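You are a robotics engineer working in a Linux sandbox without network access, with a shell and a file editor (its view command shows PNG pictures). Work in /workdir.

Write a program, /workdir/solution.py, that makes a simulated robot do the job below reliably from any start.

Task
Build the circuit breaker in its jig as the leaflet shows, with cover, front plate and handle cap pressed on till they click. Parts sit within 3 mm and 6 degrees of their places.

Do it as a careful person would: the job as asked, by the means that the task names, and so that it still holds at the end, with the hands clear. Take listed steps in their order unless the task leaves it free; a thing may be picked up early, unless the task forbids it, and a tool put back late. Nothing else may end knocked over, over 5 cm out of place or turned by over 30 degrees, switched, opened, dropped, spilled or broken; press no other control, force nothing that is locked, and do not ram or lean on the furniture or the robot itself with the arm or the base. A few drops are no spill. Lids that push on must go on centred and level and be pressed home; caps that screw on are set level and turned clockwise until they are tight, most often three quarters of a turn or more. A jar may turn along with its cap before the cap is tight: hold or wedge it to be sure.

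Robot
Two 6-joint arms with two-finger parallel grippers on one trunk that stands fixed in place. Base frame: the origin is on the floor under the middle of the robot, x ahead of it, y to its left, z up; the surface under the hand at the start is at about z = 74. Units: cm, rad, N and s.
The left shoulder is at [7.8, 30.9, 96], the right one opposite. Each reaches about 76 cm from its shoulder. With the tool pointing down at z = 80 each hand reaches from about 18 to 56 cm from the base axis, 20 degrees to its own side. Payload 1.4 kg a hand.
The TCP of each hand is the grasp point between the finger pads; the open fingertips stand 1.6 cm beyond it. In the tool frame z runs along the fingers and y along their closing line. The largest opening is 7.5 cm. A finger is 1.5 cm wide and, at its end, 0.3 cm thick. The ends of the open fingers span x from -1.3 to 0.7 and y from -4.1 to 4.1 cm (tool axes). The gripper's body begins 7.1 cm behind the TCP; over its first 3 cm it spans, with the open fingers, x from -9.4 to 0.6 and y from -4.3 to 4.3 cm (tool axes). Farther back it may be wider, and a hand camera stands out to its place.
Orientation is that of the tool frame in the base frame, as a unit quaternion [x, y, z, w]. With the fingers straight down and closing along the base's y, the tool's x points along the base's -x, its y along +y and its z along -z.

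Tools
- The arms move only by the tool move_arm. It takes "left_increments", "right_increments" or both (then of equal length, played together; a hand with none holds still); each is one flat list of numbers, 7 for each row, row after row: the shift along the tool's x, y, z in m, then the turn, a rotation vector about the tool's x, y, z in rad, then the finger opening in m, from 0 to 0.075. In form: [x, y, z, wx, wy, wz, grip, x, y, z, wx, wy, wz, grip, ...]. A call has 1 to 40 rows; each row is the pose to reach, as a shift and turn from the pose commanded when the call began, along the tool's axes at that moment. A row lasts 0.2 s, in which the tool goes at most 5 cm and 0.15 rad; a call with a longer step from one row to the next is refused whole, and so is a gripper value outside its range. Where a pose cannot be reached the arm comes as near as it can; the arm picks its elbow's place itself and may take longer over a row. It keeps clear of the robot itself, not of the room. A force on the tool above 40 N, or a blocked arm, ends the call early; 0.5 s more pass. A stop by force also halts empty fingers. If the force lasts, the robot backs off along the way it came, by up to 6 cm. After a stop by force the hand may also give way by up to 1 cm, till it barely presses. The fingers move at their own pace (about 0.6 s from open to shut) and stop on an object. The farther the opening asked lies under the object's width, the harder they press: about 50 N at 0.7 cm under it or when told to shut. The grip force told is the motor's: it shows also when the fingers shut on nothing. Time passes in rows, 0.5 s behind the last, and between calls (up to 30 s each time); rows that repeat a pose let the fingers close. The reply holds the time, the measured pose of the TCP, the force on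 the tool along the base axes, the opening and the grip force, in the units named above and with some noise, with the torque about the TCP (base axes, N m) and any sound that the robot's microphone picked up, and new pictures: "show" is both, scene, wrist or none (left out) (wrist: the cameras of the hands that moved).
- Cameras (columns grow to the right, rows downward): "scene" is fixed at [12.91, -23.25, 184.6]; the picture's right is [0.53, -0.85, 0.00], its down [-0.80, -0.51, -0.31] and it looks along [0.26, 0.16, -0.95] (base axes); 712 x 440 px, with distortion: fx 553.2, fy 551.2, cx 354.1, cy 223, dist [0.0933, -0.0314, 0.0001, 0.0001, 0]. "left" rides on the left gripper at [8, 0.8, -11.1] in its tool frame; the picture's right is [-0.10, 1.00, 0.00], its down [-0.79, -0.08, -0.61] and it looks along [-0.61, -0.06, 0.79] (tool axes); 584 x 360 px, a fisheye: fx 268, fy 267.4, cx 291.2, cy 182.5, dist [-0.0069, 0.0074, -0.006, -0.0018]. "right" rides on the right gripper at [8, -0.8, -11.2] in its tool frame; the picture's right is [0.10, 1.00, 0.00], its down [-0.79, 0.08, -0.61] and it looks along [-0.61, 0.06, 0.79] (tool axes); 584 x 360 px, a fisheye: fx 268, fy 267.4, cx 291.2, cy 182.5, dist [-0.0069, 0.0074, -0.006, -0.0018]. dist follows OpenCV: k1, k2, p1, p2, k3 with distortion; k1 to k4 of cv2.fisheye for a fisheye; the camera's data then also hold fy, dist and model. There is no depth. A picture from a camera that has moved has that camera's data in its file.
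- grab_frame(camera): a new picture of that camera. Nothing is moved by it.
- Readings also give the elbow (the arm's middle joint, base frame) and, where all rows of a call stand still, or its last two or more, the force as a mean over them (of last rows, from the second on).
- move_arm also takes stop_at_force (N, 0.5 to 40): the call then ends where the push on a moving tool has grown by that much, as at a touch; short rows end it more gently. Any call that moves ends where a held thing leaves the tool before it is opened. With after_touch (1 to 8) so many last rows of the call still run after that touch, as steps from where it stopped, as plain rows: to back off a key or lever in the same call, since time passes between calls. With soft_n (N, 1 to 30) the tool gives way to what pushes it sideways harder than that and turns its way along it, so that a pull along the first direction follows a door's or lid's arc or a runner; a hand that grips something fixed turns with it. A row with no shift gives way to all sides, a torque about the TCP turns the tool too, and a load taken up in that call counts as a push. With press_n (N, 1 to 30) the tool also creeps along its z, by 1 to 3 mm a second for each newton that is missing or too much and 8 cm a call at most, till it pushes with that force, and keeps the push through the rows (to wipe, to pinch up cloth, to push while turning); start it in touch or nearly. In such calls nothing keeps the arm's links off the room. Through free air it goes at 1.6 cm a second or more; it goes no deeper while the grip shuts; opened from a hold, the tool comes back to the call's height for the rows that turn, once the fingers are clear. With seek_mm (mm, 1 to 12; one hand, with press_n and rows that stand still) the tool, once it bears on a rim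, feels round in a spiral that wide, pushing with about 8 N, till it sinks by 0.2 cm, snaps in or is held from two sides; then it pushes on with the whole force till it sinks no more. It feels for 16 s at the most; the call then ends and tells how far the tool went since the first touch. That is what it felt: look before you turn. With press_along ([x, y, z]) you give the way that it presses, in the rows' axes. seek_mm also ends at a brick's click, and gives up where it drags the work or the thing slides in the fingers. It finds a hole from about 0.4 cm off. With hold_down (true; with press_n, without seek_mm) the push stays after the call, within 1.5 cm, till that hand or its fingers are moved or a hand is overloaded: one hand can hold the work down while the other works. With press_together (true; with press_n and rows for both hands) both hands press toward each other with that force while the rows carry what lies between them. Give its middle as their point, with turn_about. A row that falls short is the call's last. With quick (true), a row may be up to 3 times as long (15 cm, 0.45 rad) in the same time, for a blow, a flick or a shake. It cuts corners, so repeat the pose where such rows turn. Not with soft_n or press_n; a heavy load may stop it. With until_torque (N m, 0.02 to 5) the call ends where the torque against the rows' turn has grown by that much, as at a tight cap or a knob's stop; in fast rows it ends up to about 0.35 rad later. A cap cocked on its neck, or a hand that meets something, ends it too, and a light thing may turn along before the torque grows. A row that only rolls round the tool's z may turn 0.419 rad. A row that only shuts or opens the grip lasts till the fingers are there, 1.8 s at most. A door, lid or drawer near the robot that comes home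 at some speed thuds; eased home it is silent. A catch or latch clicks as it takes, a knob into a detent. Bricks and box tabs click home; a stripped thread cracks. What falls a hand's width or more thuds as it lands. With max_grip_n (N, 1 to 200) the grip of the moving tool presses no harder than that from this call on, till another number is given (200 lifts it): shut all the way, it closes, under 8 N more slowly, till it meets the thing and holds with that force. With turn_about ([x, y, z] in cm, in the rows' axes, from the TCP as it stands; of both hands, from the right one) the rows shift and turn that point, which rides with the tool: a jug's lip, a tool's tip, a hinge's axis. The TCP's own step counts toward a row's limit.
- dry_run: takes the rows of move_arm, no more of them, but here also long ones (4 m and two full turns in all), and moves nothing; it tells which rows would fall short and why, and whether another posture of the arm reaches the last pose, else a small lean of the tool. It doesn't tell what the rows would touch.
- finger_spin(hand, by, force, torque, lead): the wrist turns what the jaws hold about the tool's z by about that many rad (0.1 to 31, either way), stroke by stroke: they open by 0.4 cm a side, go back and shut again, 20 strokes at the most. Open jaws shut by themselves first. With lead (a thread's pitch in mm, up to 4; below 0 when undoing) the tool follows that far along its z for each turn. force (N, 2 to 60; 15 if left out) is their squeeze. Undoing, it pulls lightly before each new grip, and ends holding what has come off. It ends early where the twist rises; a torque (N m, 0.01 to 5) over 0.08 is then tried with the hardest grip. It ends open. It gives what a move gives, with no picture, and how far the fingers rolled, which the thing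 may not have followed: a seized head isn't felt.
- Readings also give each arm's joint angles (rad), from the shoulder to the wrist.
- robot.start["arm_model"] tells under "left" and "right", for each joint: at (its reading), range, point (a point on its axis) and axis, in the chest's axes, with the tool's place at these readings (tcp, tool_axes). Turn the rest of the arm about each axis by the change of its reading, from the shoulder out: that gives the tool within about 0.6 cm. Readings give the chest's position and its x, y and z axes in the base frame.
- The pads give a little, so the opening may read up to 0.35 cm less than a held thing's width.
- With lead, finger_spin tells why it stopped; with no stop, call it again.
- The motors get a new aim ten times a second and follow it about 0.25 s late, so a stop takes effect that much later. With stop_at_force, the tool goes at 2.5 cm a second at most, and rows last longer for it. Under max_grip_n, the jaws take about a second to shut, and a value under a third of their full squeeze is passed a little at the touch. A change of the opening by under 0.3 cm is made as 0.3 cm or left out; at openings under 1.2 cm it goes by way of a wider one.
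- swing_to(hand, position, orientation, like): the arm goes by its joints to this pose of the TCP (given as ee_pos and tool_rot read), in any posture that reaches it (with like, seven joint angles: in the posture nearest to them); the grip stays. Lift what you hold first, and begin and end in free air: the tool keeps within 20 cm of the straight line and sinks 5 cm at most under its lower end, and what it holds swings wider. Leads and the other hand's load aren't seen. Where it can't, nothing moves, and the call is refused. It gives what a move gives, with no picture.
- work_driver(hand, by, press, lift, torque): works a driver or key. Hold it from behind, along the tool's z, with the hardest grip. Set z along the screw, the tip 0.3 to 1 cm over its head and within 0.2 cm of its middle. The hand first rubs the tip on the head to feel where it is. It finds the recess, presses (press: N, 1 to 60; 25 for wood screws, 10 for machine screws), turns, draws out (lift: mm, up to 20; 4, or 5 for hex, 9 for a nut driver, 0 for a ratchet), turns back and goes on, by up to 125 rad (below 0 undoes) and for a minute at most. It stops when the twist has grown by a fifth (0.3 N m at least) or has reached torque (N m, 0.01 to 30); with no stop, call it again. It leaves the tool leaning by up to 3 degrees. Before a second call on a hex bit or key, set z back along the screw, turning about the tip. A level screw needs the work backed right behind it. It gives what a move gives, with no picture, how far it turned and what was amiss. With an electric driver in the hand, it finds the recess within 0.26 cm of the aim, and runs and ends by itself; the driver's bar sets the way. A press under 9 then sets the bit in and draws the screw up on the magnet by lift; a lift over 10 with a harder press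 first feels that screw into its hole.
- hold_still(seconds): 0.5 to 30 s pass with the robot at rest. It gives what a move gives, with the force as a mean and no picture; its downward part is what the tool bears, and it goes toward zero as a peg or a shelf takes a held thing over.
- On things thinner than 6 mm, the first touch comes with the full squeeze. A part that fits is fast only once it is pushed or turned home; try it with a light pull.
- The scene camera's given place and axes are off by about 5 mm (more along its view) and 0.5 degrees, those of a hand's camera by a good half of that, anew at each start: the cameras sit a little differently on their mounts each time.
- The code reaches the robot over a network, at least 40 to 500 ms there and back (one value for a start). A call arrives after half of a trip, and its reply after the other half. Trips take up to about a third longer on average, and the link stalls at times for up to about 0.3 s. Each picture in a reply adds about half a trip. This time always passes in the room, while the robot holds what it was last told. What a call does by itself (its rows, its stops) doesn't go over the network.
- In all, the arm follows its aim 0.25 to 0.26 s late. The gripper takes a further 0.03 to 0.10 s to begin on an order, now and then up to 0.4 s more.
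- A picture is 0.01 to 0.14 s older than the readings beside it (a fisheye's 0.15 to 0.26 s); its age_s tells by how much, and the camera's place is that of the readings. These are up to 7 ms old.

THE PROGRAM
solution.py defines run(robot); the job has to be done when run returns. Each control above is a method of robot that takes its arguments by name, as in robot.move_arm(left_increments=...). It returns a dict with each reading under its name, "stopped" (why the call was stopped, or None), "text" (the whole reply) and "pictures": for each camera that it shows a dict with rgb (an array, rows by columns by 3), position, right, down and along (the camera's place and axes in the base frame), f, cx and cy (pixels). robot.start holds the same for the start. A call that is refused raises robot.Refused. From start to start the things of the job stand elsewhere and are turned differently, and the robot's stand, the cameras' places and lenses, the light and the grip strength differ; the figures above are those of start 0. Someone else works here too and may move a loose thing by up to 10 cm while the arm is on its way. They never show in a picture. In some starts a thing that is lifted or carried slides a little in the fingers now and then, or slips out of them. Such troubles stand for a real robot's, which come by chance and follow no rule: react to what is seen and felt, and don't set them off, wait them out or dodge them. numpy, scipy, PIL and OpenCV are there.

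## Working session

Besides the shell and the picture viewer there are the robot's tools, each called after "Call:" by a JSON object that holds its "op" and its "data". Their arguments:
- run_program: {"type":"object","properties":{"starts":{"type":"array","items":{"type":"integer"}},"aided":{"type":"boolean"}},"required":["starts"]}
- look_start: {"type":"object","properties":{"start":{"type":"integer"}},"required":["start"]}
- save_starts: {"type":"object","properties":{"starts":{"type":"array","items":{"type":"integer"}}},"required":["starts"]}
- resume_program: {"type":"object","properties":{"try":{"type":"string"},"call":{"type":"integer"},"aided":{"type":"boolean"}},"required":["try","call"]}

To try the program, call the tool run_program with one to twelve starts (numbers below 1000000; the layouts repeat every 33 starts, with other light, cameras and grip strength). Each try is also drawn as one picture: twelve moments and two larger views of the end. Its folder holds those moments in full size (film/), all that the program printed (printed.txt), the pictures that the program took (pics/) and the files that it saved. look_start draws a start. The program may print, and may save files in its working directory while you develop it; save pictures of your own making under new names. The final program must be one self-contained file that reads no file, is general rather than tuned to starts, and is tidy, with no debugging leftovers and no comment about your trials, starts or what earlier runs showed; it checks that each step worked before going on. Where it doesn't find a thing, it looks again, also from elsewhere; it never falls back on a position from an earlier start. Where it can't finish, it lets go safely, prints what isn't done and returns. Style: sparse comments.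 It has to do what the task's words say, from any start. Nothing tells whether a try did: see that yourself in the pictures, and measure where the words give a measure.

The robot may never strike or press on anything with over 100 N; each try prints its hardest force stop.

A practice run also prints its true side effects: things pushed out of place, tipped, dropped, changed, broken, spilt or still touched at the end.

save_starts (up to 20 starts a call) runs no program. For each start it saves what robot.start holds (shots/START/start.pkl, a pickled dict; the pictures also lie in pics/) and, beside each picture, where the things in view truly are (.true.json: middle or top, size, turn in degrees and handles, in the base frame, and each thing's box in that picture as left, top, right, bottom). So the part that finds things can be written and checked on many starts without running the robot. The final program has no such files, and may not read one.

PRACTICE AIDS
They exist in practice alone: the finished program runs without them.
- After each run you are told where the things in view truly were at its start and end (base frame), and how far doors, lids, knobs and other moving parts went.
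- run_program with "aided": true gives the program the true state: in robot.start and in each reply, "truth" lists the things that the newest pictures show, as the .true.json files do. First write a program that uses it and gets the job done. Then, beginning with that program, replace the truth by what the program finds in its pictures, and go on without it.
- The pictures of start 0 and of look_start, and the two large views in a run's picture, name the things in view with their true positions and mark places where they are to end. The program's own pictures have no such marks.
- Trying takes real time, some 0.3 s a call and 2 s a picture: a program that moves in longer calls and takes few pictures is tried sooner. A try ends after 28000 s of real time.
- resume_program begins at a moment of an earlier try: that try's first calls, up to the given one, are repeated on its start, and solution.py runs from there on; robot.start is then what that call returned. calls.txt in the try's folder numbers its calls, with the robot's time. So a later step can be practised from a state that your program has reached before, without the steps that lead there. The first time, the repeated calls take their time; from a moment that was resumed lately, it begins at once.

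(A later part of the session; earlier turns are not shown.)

```bash
cd /workdir && cat src/f_arm.py src/g_relief.py src/h_world.py
```

```text
# ---------------------------------------------------------------- an arm

SLIDING = np.array([5, 12, 4, 5, 5, 6]) / 1000  # how far a moving joint trails its command
DOWNWARD = np.array([-1, 1, 1, -1, -1, -1])  # the way that each joint turns at the end of a downward stroke
LEAD, RUN_UP = SLIDING * DOWNWARD, np.array([25, 25, 30, 40, 25, 25]) / 1000 * DOWNWARD
STIFFNESS = np.array([80, 80, 80, 10, 10, 10])  # N m a rad
OPEN, FIRM = 7.5, (20, 29, 36)


class Arm:
    """One arm. Its errors: joint offsets (6), sag (4), place of its base (6) and of its camera (6)."""

    def __init__(self, robot, side):
        self.robot, self.side, self.chain = robot, side, Chain(robot.start, side)
        self.errors, self.trim, self.grip = np.zeros(22), np.zeros(3), OPEN
        self.held, self.latest, self.clicked, self.arrived = None, None, False, True
        self.note(robot.start)
        self.command = self.reading
        self.told_mount = self.mount = inv(self.reading) @ View(robot.start['pictures'][side]).told

    def note(self, reply):
        self.reading = pose(reply[self.side + '_ee_pos'], Rotation.from_quat(reply[self.side + '_tool_rot']).as_matrix())
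        self.q, self.opening = self.chain.inverse(self.reading), reply[self.side + '_opening']
        self.force = np.array(reply[self.side + '_wrist_force'])

    def stand(self, errors):
        return pose(self.chain.base) @ twist(errors[10:16]) @ pose(-self.chain.base)

    def true(self, q, errors=None, loads=None):
        errors = self.errors if errors is None else errors
        loads = self.chain.loads(q) if loads is None else loads
        return self.stand(errors) @ self.chain.forward(q + errors[:6] + loads * np.r_[0, errors[6:10], 0])

    def aim(self, t):
        """The joint readings at which the tool truly is at t."""
        q = bent = self.chain.inverse(inv(self.stand(self.errors)) @ t) - self.errors[:6]
        for _ in range(2):
            q = bent - self.chain.loads(q) * np.r_[0, self.errors[6:10], 0]
        return q

    def room(self, t):
        return self.chain.room(self.aim(t))

    @property
    def tool(self):
        return self.true(self.q)

    @property
    def eye(self):
        return twist(self.errors[16:]) @ self.mount

    def picture(self):
        view = View(self.robot.grab_frame(camera=self.side)['pictures'][self.side])
        view.arm, view.opening, view.held, view.beside = self, self.opening, self.held, []
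        view.q = self.chain.inverse(view.told @ inv(self.told_mount))
        self.locate(view)
        self.latest = view
        return view

    def locate(self, view):
        view.tool = self.true(view.q)
        view.place = view.tool @ self.eye

    def play(self, path, grip=None):
        """Commands these joint angles, one a row."""
        self.grip = self.grip if grip is None else float(np.clip(grip, 0, OPEN))
        path = np.vstack([self.chain.inverse(self.command), self.chain.within(path)])
        pieces = (self.lengths(path) / 4.3).astype(int) + 1
        poses = self.chain.forward(np.vstack([np.linspace(a, b, n + 1)[1:] for a, b, n in zip(path, path[1:], pieces)]))
        for part in np.array_split(poses, (len(poses) + 39) // 40):
            rows = np.c_[untwist(inv(self.command) @ part), np.full(len(part), self.grip)] / (100, 100, 100, 1, 1, 1, 100)
            try:
                reply = self.robot.move_arm(**{self.side + '_increments': rows.ravel().tolist()})
            except self.robot.Refused as refusal:
                raise Trouble('a move was refused: %s' % refusal)
            self.note(reply)
            self.clicked |= any(sound in str(reply.get('heard')) for sound in ('snap', 'click'))
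            if 'heard' in reply or reply['stopped']:
                say('   HEARD', reply.get('heard'), reply['stopped'])
            short = re.search(r'out of reach.*?row (\d+)', reply['text'])
            if short:
                say('   SHORT', reply['text'][short.start():][:150].split('\n')[0])
            self.command = part[int(short[1]) - 1 if short else -1]
            if reply['stopped']:
                self.command, self.trim = self.reading, np.zeros(3)
            self.arrived = not (short or reply['stopped'])
            if not self.arrived:
                break
        if self.held and (self.opening < self.held.width / 2 or 'left the tool' in str(reply['stopped'])):
            kind, self.held = self.held.kind, None
            raise Trouble('the %s slipped out of the fingers' % kind.name, self.tool[:3, 3])

    def follow(self, path, speed, grip=None):
        """Runs along a path of joint readings, leading each joint by its friction."""
        lead, last, rows = np.zeros(6), self.q, []
        for q in self.timed(path, speed):
            moving = np.abs(q - last) > 0.0015
            lead, last = np.where(moving, np.sign(q - last) * SLIDING, lead), np.where(moving, q, last)
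            rows.append(q + lead)
        self.play(np.array(rows + rows[-1:]), grip)

    def lengths(self, path):
        t = self.chain.forward(path)
        steps = untwist(inv(t[:-1]) @ t[1:])
        return np.maximum(np.linalg.norm(steps[:, :3], axis=1), np.linalg.norm(steps[:, 3:], axis=1) * 30)

    def timed(self, path, speed):
        """Rows along a finely given path, easing in and out; speed in cm a row."""
        along = np.r_[0, np.cumsum(self.lengths(path) + 1e-9)]
        count = int(along[-1] / speed) + 1
        pace = np.r_[0.3, 0.65, np.ones(count - 1), 0.65, 0.3] if count > 1 else np.ones(1)
        marks = np.cumsum(pace) / pace.sum() * along[-1]
        return np.stack([np.interp(marks, along, joint) for joint in path.T], 1)

    def line(self, a, b):
        shift, swing = b[:3, 3] - a[:3, 3], rotvec(b[:3, :3] @ a[:3, :3].T)
        shares = np.linspace(0, 1, int(norm(shift) + 20 * norm(swing)) + 2)
        return self.aim(np.array([pose(a[:3, 3] + s * shift, rot(s * swing) @ a[:3, :3]) for s in shares]))

    def slide(self, t, speed=2.0):
        self.follow(self.line(self.tool, t), speed)

    def descent(self, t, length):
        return self.aim(np.array([shifted(t, EZ * h) for h in np.r_[np.linspace(length, 0, int(length / 0.4) + 2), 0]]))

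    def stroke(self, t, length):
        """Comes down to a pose from that far above it, each joint from the same side every time."""
        down = self.descent(t, length)
        up = self.line(self.tool, shifted(self.tool, EZ * max(t[2, 3] + length - self.tool[2, 3], 0)))
        way = self.timed(np.vstack([up, np.linspace(up[-1], down[0] - RUN_UP, 20)]), 1.8)
        self.play(np.vstack([way, down[0] - np.outer((1, 0.65, 0.3), RUN_UP), down]) + LEAD)

    def lower(self, t, length):
        self.play(self.descent(t, length)[1:] + LEAD)

    def learn(self, across, down=0.0):
        """Takes shares of how far the last stroke has missed as an error in what is believed to be commanded."""
        meant = self.chain.forward(self.chain.inverse(self.command) - LEAD)
        miss = np.clip(self.reading[:3, 3] - meant[:3, 3], (-1.2, -1.2, -0.45), 1.2)
        if self.arrived:
            trim = np.clip(self.trim + miss * (across, across, down), -0.8, 0.8)
            self.command = shifted(self.command, trim - self.trim) @ pose(r=rot(untwist(inv(meant) @ self.reading)[3:] * down / 4))
            self.trim = trim
        return miss

    def rehearse(self, t):
        for _ in range(3):
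            self.stroke(t, 1.2)
            miss, self.trim = self.learn(0.7, 0.9), np.zeros(3)
            say('   rehearsed', miss)
            if norm(miss[:2]) < 0.35 and abs(miss[2]) < 0.44:
                break

    def press(self, point, forces):
        """Pushes straight down at a point, harder each time till it clicks: each joint's spring is loaded with its share."""
        q = self.q + self.errors[:6]
        pivots = np.vstack([self.chain.base, self.chain.joints(q)])[[0, 1, 2, 3, 4, 4]]
        levers = (self.chain.axes(q) * np.cross(apply(inv(self.stand(self.errors)), point) - pivots, -EZ)).sum(1) / 100
        start, load, gain = self.q + LEAD, 3, 1
        for force in forces:
            self.play(start + np.outer(np.r_[np.linspace(load, force * gain, 7), [force * gain] * 3], levers / STIFFNESS))
            say('   pressed', force, self.force, self.clicked)
            if self.clicked:
                break
            load, gain = force * gain, np.clip(gain * force / max(norm(self.force), 1), 0.7, 1.3)
        self.relax()

    def relax(self):
        path = np.array([self.chain.inverse(self.command), self.q])
        self.play(np.linspace(*path, int(self.lengths(path)[0] / 2.5) + 2)[1:])

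        for _ in range(3):
            self.play(np.tile(self.chain.inverse(self.command), (2, 1)), opening)
            if self.arrived:
                break

    def release(self, opening):
        """Opens the fingers, but does not leave them wedged between other things."""
        self.held, shut = None, self.opening
        self.set_grip(opening)
        if self.opening < self.grip - 0.2: say('   WEDGED', self.opening, self.grip)
        if shut + 0.65 < self.opening < self.grip - 0.2:
            self.set_grip(self.opening - 0.3)


# ---------------------------------------------------------------- free room

def lattice(x0, x1, y0, y1, z0, z1, step):
    ticks = [np.linspace(a, b, int((b - a) / step + 0.9) + 1) for a, b in ((x0, x1), (y0, y1), (z0, z1))]
    points = np.array(list(itertools.product(*ticks)))
    return points[((points == (x0, y0, z0)) | (points == (x1, y1, z1))).any(1)]


FINGER_POINTS = np.array([(x, y, z) for z in np.r_[1.63:0:-0.2, -0.1:-1.5:-0.3, -2:-6.2:-0.7] for near, far, inner, outer in [finger_at(z)]
                          for x in np.linspace(far - 0.2, near, int((near - far) / 0.3) + 2) for y in (inner, outer)])
HAND_POINTS = np.vstack([lattice(-9.4, 0.8, -4.6, 4.6, -10, -7, 1.6), lattice(6.3, 9.7, -2.4, 2.4, -13.5, -10, 1.6),
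                         lattice(0.8, 6.3, -1, 1, -12, -10.5, 1.6), lattice(-8.5, 0, -4.5, 4.5, -26, -12, 2.5)])
TRUNK = [v for _, v in [box('black', 0, 16.3, -43, 43, 0, 87)] + mirrored([peg('black', (6, 30, 0), 9, 101)])]


def finger_points(opening):
    half = FINGER_POINTS + np.multiply.outer(opening, EY / 2)[..., None, :]
    return np.concatenate([half, half * (1, -1, 1)], -2)


class Relief:
    """The height of whatever stands over each spot of the table, each thing widened by its margin."""

    CELL, CORNER, SIZE = 0.1, np.array([0.0, -90.0]), (1100, 1800)

    def __init__(self, things):
        self.fine = np.full(self.SIZE, TABLE, np.float32)
        solids = [(v, 0) for v in TRUNK] + [(apply(place, v), margin) for shape, place, margin in things for v in shape.solids]
        for v, margin in sorted(solids, key=lambda s: s[0][:, 2].max()):
            hull = cv2.convexHull(((v[:, :2] - self.CORNER)[:, ::-1] * 16 / self.CELL).astype(np.int32))
            cv2.fillConvexPoly(self.fine, hull, float(v[:, 2].max()), shift=4)
            if margin >= self.CELL:
                cv2.polylines(self.fine, [hull], True, float(v[:, 2].max()), int(2 * margin / self.CELL), shift=4)
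        self.wide = cv2.dilate(self.fine, np.ones((21, 21), np.uint8))

    def over(self, points, heights):
        cells = np.rint((points[..., :2] - self.CORNER) / self.CELL).astype(int)
        row, column = np.clip(cells[..., 0], 0, self.SIZE[0] - 1), np.clip(cells[..., 1], 0, self.SIZE[1] - 1)
        return (points[..., 2] - heights[row, column]).min(-1)

    def gap(self, tools, opening):
        """How far the hand could sink from each of these poses."""
        if tools.ndim > 2 and len(tools) > 100:
            return np.concatenate([self.gap(tools[k:k + 100], opening[k:k + 100] if np.ndim(opening) else opening)
                                   for k in range(0, len(tools), 100)])
        return np.minimum(self.over(apply(tools, finger_points(opening)), self.fine),
                          self.over(apply(tools, HAND_POINTS), self.wide) - 0.6)

    def holding(self, tools, width):
        """The same for fingers that hold a part and have to let go of it."""
        return np.minimum(self.gap(tools, np.maximum(width - 0.2, 0)), self.gap(tools, width + 0.5))

    def air(self, arm, tools):
        """The same, with a wide berth and with what the hand holds."""
        points = [HAND_POINTS, finger_points(max(arm.opening, arm.grip))[::5]]
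        if arm.held:
            points.append(apply(arm.held.place, arm.held.kind.shape.marks[::4]))
        return self.over(apply(tools, np.vstack(points)), self.wide)

    def headroom(self, arm, tool):
        """How far over a pose a stroke has to begin."""
        return max(0.5 - self.air(arm, np.array([tool, arm.true(arm.aim(tool) - RUN_UP * (1, 0, 0, 0, 1, 1))])).min(), 1.5)


def route(arm, goal, relief):
    """A path of joint readings to a pose: up, across and down; drawn in on the way where need be."""
    start, chain = arm.tool, arm.chain
    for least, drawn_in, rise in itertools.product((-0.1, -9), (False, True), (0, 1.5, 3, 5, 7, 10, 13, 17)):
        level = max(start[2, 3], goal[2, 3]) + rise
        for low in (True, False):
            tops = [shifted(t, EZ * (rise if low else level - t[2, 3])) for t in (start, goal)]
            stops = [arm.aim(t) for t in tops]
            if drawn_in:
                stops[1:1] = [chain.inverse(shifted(turn(EZ, np.degrees(q[0])) @ shifted(DOWN, (28, 0, 0)),
                                                    (*chain.base[:2], 100))) for q in stops]
            across = np.vstack([np.linspace(a, b, int(np.abs(a - b).max() * 40) + 2) for a, b in zip(stops, stops[1:])])
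            if chain.room(across).min() > least and relief.air(arm, arm.true(chain.within(across))).min() > 1.5:
                return chain.within(np.vstack([arm.line(start, tops[0]), across, arm.line(tops[1], goal)]))
    raise OutOfReach('no free way for the %s hand' % arm.side)


# ---------------------------------------------------------------- what stands where

ERRORS = np.r_[[0.05] * 6, [0.02] * 4, [1] * 3, [0.01] * 3, [0.04] * 3, [0.003] * 3]
STANDING = (0.3, 0.3, 0.12, 0.006, 0.006, 0.08)


@functools.lru_cache(40)
def hand(opening, paint='finger'):
    return Shape(finger_solids(opening, paint) + PALM)


class Thing:
    """A thing on the table, or one whose place is given in a host (the jig or the rack); sure: of its way round."""

    def __init__(self, kind, local, host=None, sure=False):
        self.kind, self.local, self.host, self.sure = kind, local, host, sure or kind.twins is None

    @property
    def place(self):
        return self.host.place @ self.local if self.host else self.local

    @property
    def middle(self):
        return apply(self.place, self.kind.shape.centre)


class Sighting:
    """A thing's place as one picture gives it, with the weight that this has for the calibration."""

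    def __init__(self, view, thing, fit):
        self.arm, self.q, self.thing, self.back = view.arm, view.q, thing, inv(fit.place) @ view.place
        self.back[:3, 3] += (self.back[:3, 3] - fit.focus) * SWELL.get(thing.kind, 0)
        blur = np.linalg.inv(fit.info + np.diag([1, 1, 1, 25, 25, 25]))
        self.pull = blur @ fit.pull
        tool = adjoint(inv(fit.place) @ view.tool) * np.r_[[0.05] * 3, [0.002] * 3]
        size = thing.kind.shape.radius
        depth = np.r_[self.back[:3, 3] * max(0.03 / size, 0.011 * (thing.kind in SWELL)), 0, 0, 0]
        own = np.diag(np.r_[[0.02] * 3, [0.03 / size] * 3] ** 2)
        self.white = np.linalg.cholesky(np.linalg.inv(blur + tool @ tool.T + np.outer(depth, depth) + own)).T


def nudged(places, step):
    moved = shifted(places, (step[0], step[1], 0))
    moved[..., :3, :3] = rot(EZ * step[2]) @ places[..., :3, :3]
    return moved


class World:
    """The things on the table and the errors of the arms, both worked out from the hands' pictures."""

    def __init__(self, robot):
        self.arms = [Arm(robot, 'left'), Arm(robot, 'right')]
        self.things, self.sightings, self.doubts, self.inland = [], [], [], None

    def all(self, kind):
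        return [t for t in self.things if t.kind is kind]

    @property
    def jig(self):
        return self.all(JIG)[0]

    def other(self, arm):
        return self.arms[arm is self.arms[0]]

    def nearest_arms(self, point):
        return sorted(self.arms, key=lambda arm: norm(point - arm.chain.base))

    def loose(self):
        return [t for t in self.things if t.kind in ORDER and not t.host]

    def occupant(self, kind, seat):
        middle = apply(self.jig.place @ seat, kind.shape.centre)
        return next((t for t in self.all(kind) if t.host is self.jig and norm(t.middle - middle) < 1), None)

    def scene(self, view, skip=()):
        shapes = [(t.kind.shape, t.place) for t in self.things if t not in skip]
        shapes += [(t.kind.shape, view.tool @ t.place) for t in [view.held] if t and t not in skip]
        return shapes + view.beside + [(hand(round(view.opening, 1)), view.tool)]

    def relief(self, skip=()):
        return Relief([(STAND if t.kind is LEAFLET else t.kind.shape, t.place, 0.1 if t.kind is JIG or t.host else 0.3)
                       for t in self.things if t not in skip])

    def fit(self, view, thing, spread=STANDING, reaches=(4, 3, 2, 2), guess=None):
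        shapes = [(thing.kind.shape, thing.place)] + self.scene(view, [thing])
        return Fit(view, shapes, 0, spread, reaches, guess=guess)

    def move(self, thing, place):
        """Gives a thing a new place; its sightings so far keep the old one."""
        old = Thing(thing.kind, thing.place)
        for sighting in self.sightings:
            if sighting.thing is thing:
                sighting.thing = old
        thing.local = inv(thing.host.place) @ place if thing.host else place

    def solve(self, rounds=2):
        things = list({id(s.thing): s.thing for s in self.sightings}.values())
        size = 44 + 3 * len(things)
        stiff = np.r_[1 / ERRORS ** 2, 1 / ERRORS ** 2, np.full(size - 44, 0.01)]
        for _ in range(rounds):
            a, b = np.diag(stiff), -stiff * np.r_[self.arms[0].errors, self.arms[1].errors, np.zeros(size - 44)]
            for first, arm in zip((0, 22), self.arms):
                mine = [s for s in self.sightings if s.arm is arm]
                if not mine:
                    continue
                q, back, pull, white, places = map(np.array, zip(*[(s.q, s.back, s.pull, s.white, s.thing.place) for s in mine]))
                loads, columns = arm.chain.loads(q), 44 + 3 * np.array([things.index(s.thing) for s in mine])

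                def misses(errors, at):
                    eyes = arm.true(q, errors, loads) @ twist(errors[16:]) @ arm.mount
                    return np.einsum('nij,nj->ni', white, untwist(back @ inv(eyes) @ at) - pull)

                miss, slope = misses(arm.errors, places), np.zeros((len(mine), 6, size))
                for i, step in enumerate(np.eye(22) * 1e-5):
                    slope[:, :, first + i] = (misses(arm.errors + step, places) - miss) * 1e5
                for i, step in enumerate(np.eye(3) * 1e-5):
                    slope[np.arange(len(mine)), :, columns + i] = (misses(arm.errors, nudged(places, step)) - miss) * 1e5
                weight = (1 + (miss ** 2).sum(1) / 12) ** -0.5
                slope, miss = (slope * weight[:, None, None]).reshape(-1, size), (miss * weight[:, None]).ravel()
                a, b = a + slope.T @ slope, b - slope.T @ miss
            step = np.linalg.solve(a, b)
            for first, arm in zip((0, 22), self.arms):
                arm.errors = arm.errors + step[first:first + 22]
            for thing, move in zip(things, step[44:].reshape(-1, 3)):
                thing.local = nudged(thing.local, move)

    # ------------------------------------------------------------ moving about

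    def travel(self, arm, goal, grip=None, speed=4.0):
        self.park(self.other(arm))
        self.drive(arm, goal, grip, speed)

    def drive(self, arm, goal, grip=None, speed=4.0):
        for _ in range(3):
            path = route(arm, goal, self.relief())
            arm.follow(path, speed, grip)
            if min(norm((arm.tool - t)[:3, 3]) for t in (goal, arm.true(path[-1]))) < 2.5:
                return
        raise OutOfReach('the %s hand does not get where it should' % arm.side, goal[:3, 3])

    def park(self, arm):
        outward = 60 * np.sign(arm.chain.base[1])
        if abs(np.degrees(arm.q[0]) - outward) > 10:
            self.drive(arm, shifted(turn(EZ, outward) @ shifted(DOWN, (30, 0, 0)), (*arm.chain.base[:2], 98)))

    def viewpoint(self, arm, target, far, roll=0, lean=0, bearing=0):
        """A pose from which the hand's camera has a clear sight of the target."""
        relief, (x, y, _) = self.relief(), target - arm.chain.base
        for back, more in itertools.product((0, 5, 10), (0, 10, -10, 20, -20, 30, 40)):
            t = turn(EZ, np.degrees(np.arctan2(y, x)) + bearing) @ turn(EY, -lean - more) @ DOWN @ turn(EZ, roll)
            t = shifted(t, target - apply(t, arm.mount[:3, 3] + (far + back) * np.array([-0.31, 0, 0.95])))
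            if arm.room(t) > 0.1 and relief.air(arm, t) > 2.5:
                return t

    def look(self, arm, target, far, roll=0, lean=0, bearing=0):
        goal = self.viewpoint(arm, np.array(target, float), far, roll, lean, bearing)
        if goal is None:
            return []
        self.park(self.other(arm))
        with contextlib.suppress(OutOfReach):
            self.drive(arm, goal)
        if not arm.held and arm.grip < 4 and self.relief().gap(arm.tool, OPEN) > 1:
            arm.set_grip(OPEN)
        return [arm.picture()]
```

```bash
cd /workdir && cat src/j_plan.py
```

```text
# ---------------------------------------------------------------- planning a move

PAD = np.array([(x, 0, z) for z in np.arange(1.58, -0.8, -0.1) for x in np.arange(0.55, finger_at(z)[1], -0.1)])
LEANS = [*range(-180, 180, 10), -45, -35, 35, 45]
SPREADS = (0.3, 0.9, 1.5, 2.2)
BENCH = pose((50, 0, TABLE + 20))
DICE = np.random.default_rng(0)


class Grasps:
    """The ways to hold a kind of part: the tool's poses in the part's frame, before and after the fingers shut.

    Askew they reach farther: as they shut they turn the part into line, or tilt a barrier in its slot.
    """

    def __init__(self, kind, askew, rest):
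        found, self.kind = [], kind
        for n, (axes, reluctance, *bounds) in enumerate(kind.holds):
            lo, hi = np.reshape(bounds, (3, 2)).T
            for axis, lean, flip in itertools.product(map('xyz'.index, axes), LEANS, (0, 180)):
                tool = turn(EZ, 90 * (axis == 0)) @ turn(EX, 90 * (axis == 2)) @ turn(EY, lean) @ DOWN @ turn(EZ, flip)
                ticks = [np.linspace(a, b, 2 * int((b - a) / 1.2) + 3) for a, b in zip(lo, hi)]
                ticks[2], ticks[axis] = np.arange(hi[2] - 0.1, lo[2], -0.2), [(lo[axis] + hi[axis]) / 2]
                tips = np.array(list(itertools.product(*ticks)))
                tools = shifted(np.tile(tool, (len(tips), 1, 1)), tips - 1.63 * tool[:3, 2])
                pads = apply(tools, PAD)
                on = ((pads > lo) & (pads < hi)).all(2)
                area = on.sum(1) * 0.01 + 1e-9
                middle = (pads * on[..., None]).sum(1) * 0.01 / area[:, None]
                cost = reluctance + 1.2 / area + 0.3 * np.linalg.norm((middle - kind.balance)[:, :2], axis=1)
                width, across = (hi - lo)[[axis, 1 - axis]]
                span = width + min(across, 3) * abs(np.sin(np.radians(askew)))
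                for i in np.flatnonzero((area > 0.7) & (on[:, -len(PAD) // 8:].mean(1) < 0.2)):
                    about, pivot = (EX, pose(EZ * 0.75)) if kind is BARRIER else (kind.rests[rest][2, :3], pose(middle[i]))
                    slanted = pivot @ turn(about, askew) @ inv(pivot) @ tools[i]
                    found.append((slanted, tools[i], width, span, cost[i] + abs(askew) / 10, hash((n, axis, lean, flip))))
        self.poses, self.shut, self.width, self.span, self.cost, self.family = map(np.array, zip(*found))

    @functools.lru_cache(None)
    def lying(self, rest):
        """How much wider than the part the fingers may open round it as it lies (0: they don't fit), and the gap under them."""
        place = BENCH @ self.kind.rests[rest]
        relief, tools, (spread, gap) = Relief([(self.kind.shape, place, 0)]), place @ self.poses, np.zeros((2, len(self.cost)))
        i = np.flatnonzero((tools[:, 2, 2] < -0.3) & (np.abs(tools[:, 2, 1]) < 0.2))
        gap[i] = relief.gap(tools[i], np.minimum(self.span[i] + SPREADS[0] + 0.2, OPEN))
        i = np.flatnonzero(gap > 0.2)
        for more in SPREADS[1:]:
            i = i[relief.gap(tools[i], np.minimum(self.span[i] + more + 0.2, OPEN)) > 0.2]
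            spread[i] = more
        return spread, gap

    def usable(self, rest):
        return self.lying(rest)[0] > 0

    def fitting(self, place, relief, i):
        """For the grasps i of a part that lies there: the cost of how tight it is, and the opening to come with."""
        tools, (own, gap) = place @ self.poses[i], self.lying(rest_of(self.kind, place))
        spread, left = np.zeros(len(i)), np.flatnonzero(own[i] > 0)
        for more in SPREADS:
            left = left[(own[i[left]] >= more) & (relief.gap(tools[left], np.minimum(self.span[i[left]] + more, OPEN)) > 0.2)]
            spread[left] = more
        cost = np.where(spread > 0.5, 0.5 / np.maximum(spread, 0.5) ** 2, np.inf) + 2 * np.maximum(0.6 - gap[i], 0)
        return cost, np.minimum(self.span[i] + spread, OPEN)

    def leaders(self, cost, each=1):
        """The cheapest grasps of each family."""
        order = np.argsort(cost)[:np.isfinite(cost).sum()]
        return np.array([i for f in np.unique(self.family[order]) for i in order[self.family[order] == f][:each]], int)


class Pinches(Grasps):
    """The ways to take up a barrier that lies flat: by its edges, with the fingertips on the table."""

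    def __init__(self):
        ways = itertools.product((0.7, 1.3), (-90, 90), (0, 15, -15, 30, -30), (0, 180))
        self.poses = np.array([pose(EZ * z) @ turn(EX, side + lean) @ turn(EZ, 90) @ DOWN @ turn(EZ, flip) @ pose(EZ * -1.5)
                               for z, side, lean, flip in ways])
        self.kind, self.shut, self.family, self.cost = BARRIER, self.poses, np.arange(len(self.poses)), np.zeros(len(self.poses))
        self.width = self.span = self.cost + 2 * BARRIER.shape.hi[0]

    def lying(self, rest):
        return 1.5 * ((BARRIER.rests[rest] @ self.poses)[:, 2, 2] < -0.5), np.ones(len(self.poses))

    def fitting(self, place, relief, i):
        return super().fitting(shifted(place, EZ * 0.6), relief, i)


known_grasps, PINCHES = functools.lru_cache(None)(Grasps), Pinches()


def grasps_of(kind):
    return known_grasps(kind, 0, 0)


def ways_to_take(thing, askew):
    return PINCHES if lies_flat(thing) else known_grasps(thing.kind, askew, rest_of(thing.kind, thing.place) if askew else 0)


def lies_flat(thing):
    return thing.kind is BARRIER and tilt(thing.place) > 45


def rest_of(kind, place):
    return int(np.argmax([rest[2, :3] @ place[2, :3] for rest in kind.rests]))


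def strain(arm, tools, rise, fussy=1.0):
    """What it costs to work at these poses and up to that far over them. A stretched arm is unsteady."""
    low, high, lean = arm.aim(tools), arm.aim(shifted(tools, EZ * rise)), tilt(tools @ DOWN)
    room = np.minimum(arm.chain.room(low), arm.chain.room(high))
    awkward = (lean / 45) ** 2 + (lean / 60) ** 6 + 8 * np.maximum(0.8 - np.minimum(low, high)[..., 2], 0) ** 2
    return np.where(room > 0.03, fussy * awkward + 0.03 / np.maximum(room, 0.03), np.inf)


class Plan:
    """One move of a part with one hand: to its seat (goal in the jig, with a drop), to the table or to the other hand (onward)."""

    def __init__(self, cost, thing, arm=None, grasps=None, i=0, opening=0, goal=None, drop=None, onward=None):
        self.cost, self.thing, self.arm, self.opening = cost, thing, arm, opening
        self.goal, self.drop, self.onward = goal, drop, onward
        if grasps:
            self.grasp, self.shut, self.width, self.span = grasps.poses[i], grasps.shut[i], grasps.width[i], grasps.span[i]
            self.grasps, self.family = grasps, grasps.family[i]

    def shun(self):
        self.grasps.cost[self.grasps.family == self.family] += 0.6


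def cheapest(plans):
    return min(plans, key=lambda plan: plan.cost)


def seatings(world, kind, seat):
    """For each arm and each way round: (arm, goal, cost of each grasp, how far each must let the part drop)."""
    grasps, relief, found = grasps_of(kind), world.relief(), []
    for goal, arm in itertools.product(seat @ np.array(kind.turns), world.arms):
        tools = world.jig.place @ goal @ grasps.poses
        cost, drop = np.full((2, len(tools)), np.inf)
        i = np.flatnonzero(grasps.usable(0))
        cost[i] = grasps.cost[i] + strain(arm, tools[i], kind.gates[0, 0] + 3, 2)
        i = i[np.isfinite(cost[i])]
        drop[i] = np.maximum(0.15 - relief.holding(tools[i], grasps.width[i]), 0)
        cost[drop > kind.drop + 0.15] = np.inf
        i = np.flatnonzero(np.isfinite(cost))
        worst = np.minimum(*[relief.holding(tools[i] @ pose(EX * s), grasps.width[i]) for s in (-0.25, 0.25)])
        cost[i] += 2 * np.clip(0.4 - worst - kind.drop, 0, 0.6) + drop[i] + 12 * np.maximum(drop[i] - kind.drop, 0)
        found.append((arm, goal, cost, drop))
    return found


def takings(world, thing, grasps, relief):
    """The cost of each grasp for each arm where the thing lies, and the openings."""
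    i = np.flatnonzero(grasps.usable(rest_of(thing.kind, thing.place)))
    cost, opening = np.full((2, len(grasps.cost)), np.inf), np.zeros(len(grasps.cost))
    cost[:, i] = [strain(arm, thing.place @ grasps.poses[i], 2.5) for arm in world.arms]
    i = np.flatnonzero(np.isfinite(cost).any(0))
    tight, opening[i] = grasps.fitting(thing.place, relief, i)
    cost[:, i] += tight
    return dict(zip(world.arms, cost)), opening


def direct(world, thing, seated, askew=0):
    grasps, plans = grasps_of(thing.kind) if lies_flat(thing) else ways_to_take(thing, askew), []
    taken, opening = takings(world, thing, grasps, world.relief([thing]))
    for arm, goal, cost, drop in seated:
        i = np.argmin(cost + taken[arm])
        plans.append(Plan(cost[i] + taken[arm][i] + abs(askew) / 5, thing, arm, grasps, i, opening[i], goal, drop[i]))
    return cheapest(plans)


def free_spots(world, kind, relief):
    bare = relief.over(GROUND[..., None, :], relief.fine) >= 0
    clear = np.minimum(cv2.distanceTransform(bare.astype(np.uint8), cv2.DIST_L2, 3) * CELL, world.inland - 1)
    x, y, _ = np.moveaxis(GROUND, -1, 0)
    merit = np.minimum(clear - norm(np.ptp(kind.shape.points, axis=0)[:2]) / 2, 4) - np.hypot(x - 40, y / 2) / 50
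    merit[(x < 25) | (x > 58) | (np.abs(y) > 45)], spots = -9, []
    while len(spots) < 16 and merit.max() > 0.6:
        spots.append(GROUND.reshape(-1, 3)[merit.argmax()])
        merit[np.linalg.norm(GROUND - spots[-1], axis=2) < 8] = -9
    return spots


def relay(world, thing, seated=(), rest=0, askew=0, skip=()):
    """The best move to a free spot on the table; with seated, the first of the two that bring the part to its seat."""
    kind, relief = thing.kind, world.relief([thing, *skip])
    grasps, lying = ways_to_take(thing, askew), kind.rests[rest]
    taken, opening = takings(world, thing, grasps, relief)
    over = np.cross(lying[:3, :3] @ thing.place[2, :3], EZ)  # a part that is turned over is left to fall the last bit
    tipped = pose(r=rot(over * 0.25)) @ lying
    tipped = shifted(tipped, -EZ * apply(tipped, kind.shape.points)[:, 2].min())
    spots = np.array([shifted(turn(EZ, a), spot) @ pose(-apply(lying, kind.shape.centre) * (1, 1, 0))
                      for spot in free_spots(world, kind, relief) for a in range(0, 360, 15)]).reshape(-1, 4, 4)

    def legs(ways, options, posture, each):
        found = [(arm, ways.leaders(np.where(ways.usable(rest), cost, np.inf), each), cost) for arm, cost in options]
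        return [(arm, ways, posture, i, cost[i] + strain(arm, spots[:, None] @ posture @ ways.shut[i], 2.5))
                for arm, i, cost in found if len(i)]

    def checked(found, k):
        results = []
        for arm, ways, posture, i, cost in found:
            few = np.argsort(cost[k])[:8]
            total = cost[k, few] + ways.fitting(spots[k] @ posture, relief, i[few])[0]
            results.append((total.min(), arm, i[few[total.argmin()]]))
        return min(results, key=lambda r: r[0])

    best = Plan(np.inf, thing)
    first = len(spots) and legs(grasps, [(arm, cost + grasps.cost) for arm, cost in taken.items()], tipped, 2)
    second = first and legs(grasps_of(kind), [(arm, cost) for arm, _, cost, _ in seated], lying, 1)
    if not first or seated and not second:
        return best
    far = np.linalg.norm(spots[:, :3, 3] - thing.place[:3, 3], axis=1)
    extra = 1 + (far / 100 if seated else DICE.random(len(spots)) + 9 * (far < 8))
    bound = extra + 0.5 * np.min([leg[-1].min(1) for leg in first], 0) + np.min([leg[-1].min(1) for leg in second] or [0], 0)
    for k in np.argsort(bound)[:60]:
        if bound[k] < best.cost:
            cost, arm, i = checked(first, k)
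            total = extra[k] + 0.5 * cost + (checked(second, k)[0] if seated else 0)
            if total < best.cost:
                best = Plan(total, thing, arm, grasps, i, opening[i], spots[k] @ tipped)
    return best


def detour(world, thing, seated, askew):
    """A move to a spot from where the part can be brought to its seat in two more; else one that rights it a little."""
    kind, best = thing.kind, Plan(np.inf, thing)
    rests = [k for k in np.argsort([-rest[2, 2] for rest in kind.rests]) if kind.rests[k][2, 2] > thing.place[2, 2] - 0.1]
    for rest in rests:
        for _ in range(6):
            plan = relay(world, thing, rest=rest, askew=askew)
            if np.isinf(plan.cost):
                break
            onward = relay(world, Thing(kind, plan.goal), seated, skip=[thing]).cost
            plan.cost += min(onward, 20 - 3 * kind.rests[rest][2, 2] - norm((plan.goal - thing.place)[2, :3]))
            best = cheapest([best, plan])
            if best.cost < 6:
                return best
    return best


def extent(tools, opening, way):
    """How far along that way the hand takes up room at each of these poses."""
    own = way @ tools[:, :3, :3]
    return tools[:, :3, 3] @ way + np.maximum((own @ HAND_POINTS.T).max(1) + 1.2, (own @ finger_points(opening).T).max(1) + 0.5)


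def passing(world, thing, askew, taker, goal, cost, drop):
    """The best move of a barrier to the other hand, with a plane between the two hands."""
    giver, relief, best, flat = world.other(taker), world.relief([thing]), Plan(np.inf, thing), lies_flat(thing)
    first, second = ways_to_take(thing, askew), grasps_of(BARRIER)
    taken, opening = takings(world, thing, first, relief)
    i, j = np.flatnonzero(np.isfinite(taken[giver])), np.flatnonzero(np.isfinite(cost))
    meetings = list(itertools.product((30, 38, 46), (-7, 0, 7), range(-90, 91, 30) if flat else (-25, 0, 25)))
    for bearing in range(0, 360, 90) if len(i) and len(j) else ():
        ways = [(turn(EZ, bearing) @ turn(EY, -rise))[:3, 0] for rise in (0, 8, 16, 30, 40, 45)]
        ends = np.array([extent(first.shut[i], opening[i].max(), way) for way in ways]) - 0.8 * flat
        begins = np.array([-extent(second.poses[j], 2.5, -way) for way in ways])
        borders = np.arange(-2, 7, 0.2)[:, None, None]
        for x, y, yaw in meetings if (ends.min(1) < begins.max(1)).any() else ():
            place = pose((x, y, TABLE + 13)) @ turn(EZ, yaw - bearing - 90 * np.sign(giver.chain.base[1]))
            offered = place @ first.shut[i]
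            giving = (first.cost + taken[giver])[i] + strain(giver, offered, 1, 0.2)
            giving[relief.over(apply(offered, HAND_POINTS[::3]), relief.wide) < 2] = np.inf
            giving = np.where(ends < borders, giving, np.inf).reshape(-1, len(i))
            taking = np.where(begins > borders, cost[j] + strain(taker, place @ second.poses[j], 6, 0.3), np.inf).reshape(-1, len(j))
            totals = 2 + abs(yaw) / 100 + giving.min(1) + taking.min(1)
            k = totals.argmin()
            if totals[k] < best.cost:
                a, b = i[giving[k].argmin()], j[taking[k].argmin()]
                onward = Plan(0, thing, taker, second, b, 2.5, goal, drop[b])
                best = Plan(totals[k], thing, giver, first, a, opening[a], place, onward=onward)
    return best


def by_stages(world, things, seated, best):
    """Tries the ways over other spots on the table, and moving a neighbour away, while the best plan is poor."""
    for askew, enough in ((0, 3.2), (15, 7), (-15, 7), (30, 12), (-30, 12)):
        if best.cost > enough:
            best = cheapest([best] + [relay(world, thing, seated, 0, askew) for thing in things])
    for thing in things:
        for askew, enough in ((0, 7), (15, 30), (-15, 30), (30, 30), (-30, 30)):
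            if best.cost > enough:
                best = cheapest([best, detour(world, thing, seated, askew)])
        others = [t for t in world.loose() if t is not thing and norm(t.middle - thing.middle) < 20]
        for other in sorted(others, key=lambda t: norm(t.middle - thing.middle)):
            if np.isinf(best.cost) and any(np.isfinite(relay(world, thing, seated, 0, a, [other]).cost) for a in (0, 15, -15)):
                best = relay(world, other, rest=rest_of(other.kind, other.place))
    return best


def by_hands(world, things, seated, best, seat):
    """A barrier does not stand on the table: it changes hands in the air, or comes over from the slot beside its seat."""
    for askew, enough in ((0, 7), (4, 13), (-4, 13), (7, 20), (-7, 20)):
        if best.cost > enough:
            best = cheapest([best] + [direct(world, thing, seated, askew) for thing in things])
        if best.cost > enough:
            best = cheapest([best] + [passing(world, thing, askew, *seating) for thing in things for seating in seated])
    beside = world.occupant(BARRIER, shifted(seat, EY * POLE))
    if beside and np.isinf(best.cost):
        best = direct(world, beside, seated)
    for thing in filter(lies_flat, things):
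        if np.isinf(best.cost):
            best = relay(world, thing, rest=rest_of(BARRIER, thing.place))
    return best


def plan_move(world, things, seat):
    """The next move that brings one of these parts nearer to the seat."""
    seated = seatings(world, things[0].kind, seat)
    if not np.isfinite([cost for _, _, cost, _ in seated]).any():
        raise Trouble('its place cannot be reached')
    best = cheapest(direct(world, thing, seated) for thing in things)
    best = by_hands(world, things, seated, best, seat) if things[0].kind is BARRIER else by_stages(world, things, seated, best)
    if np.isinf(best.cost):
        raise Trouble('it cannot be taken hold of where it lies', things[0].middle)
    return best
```

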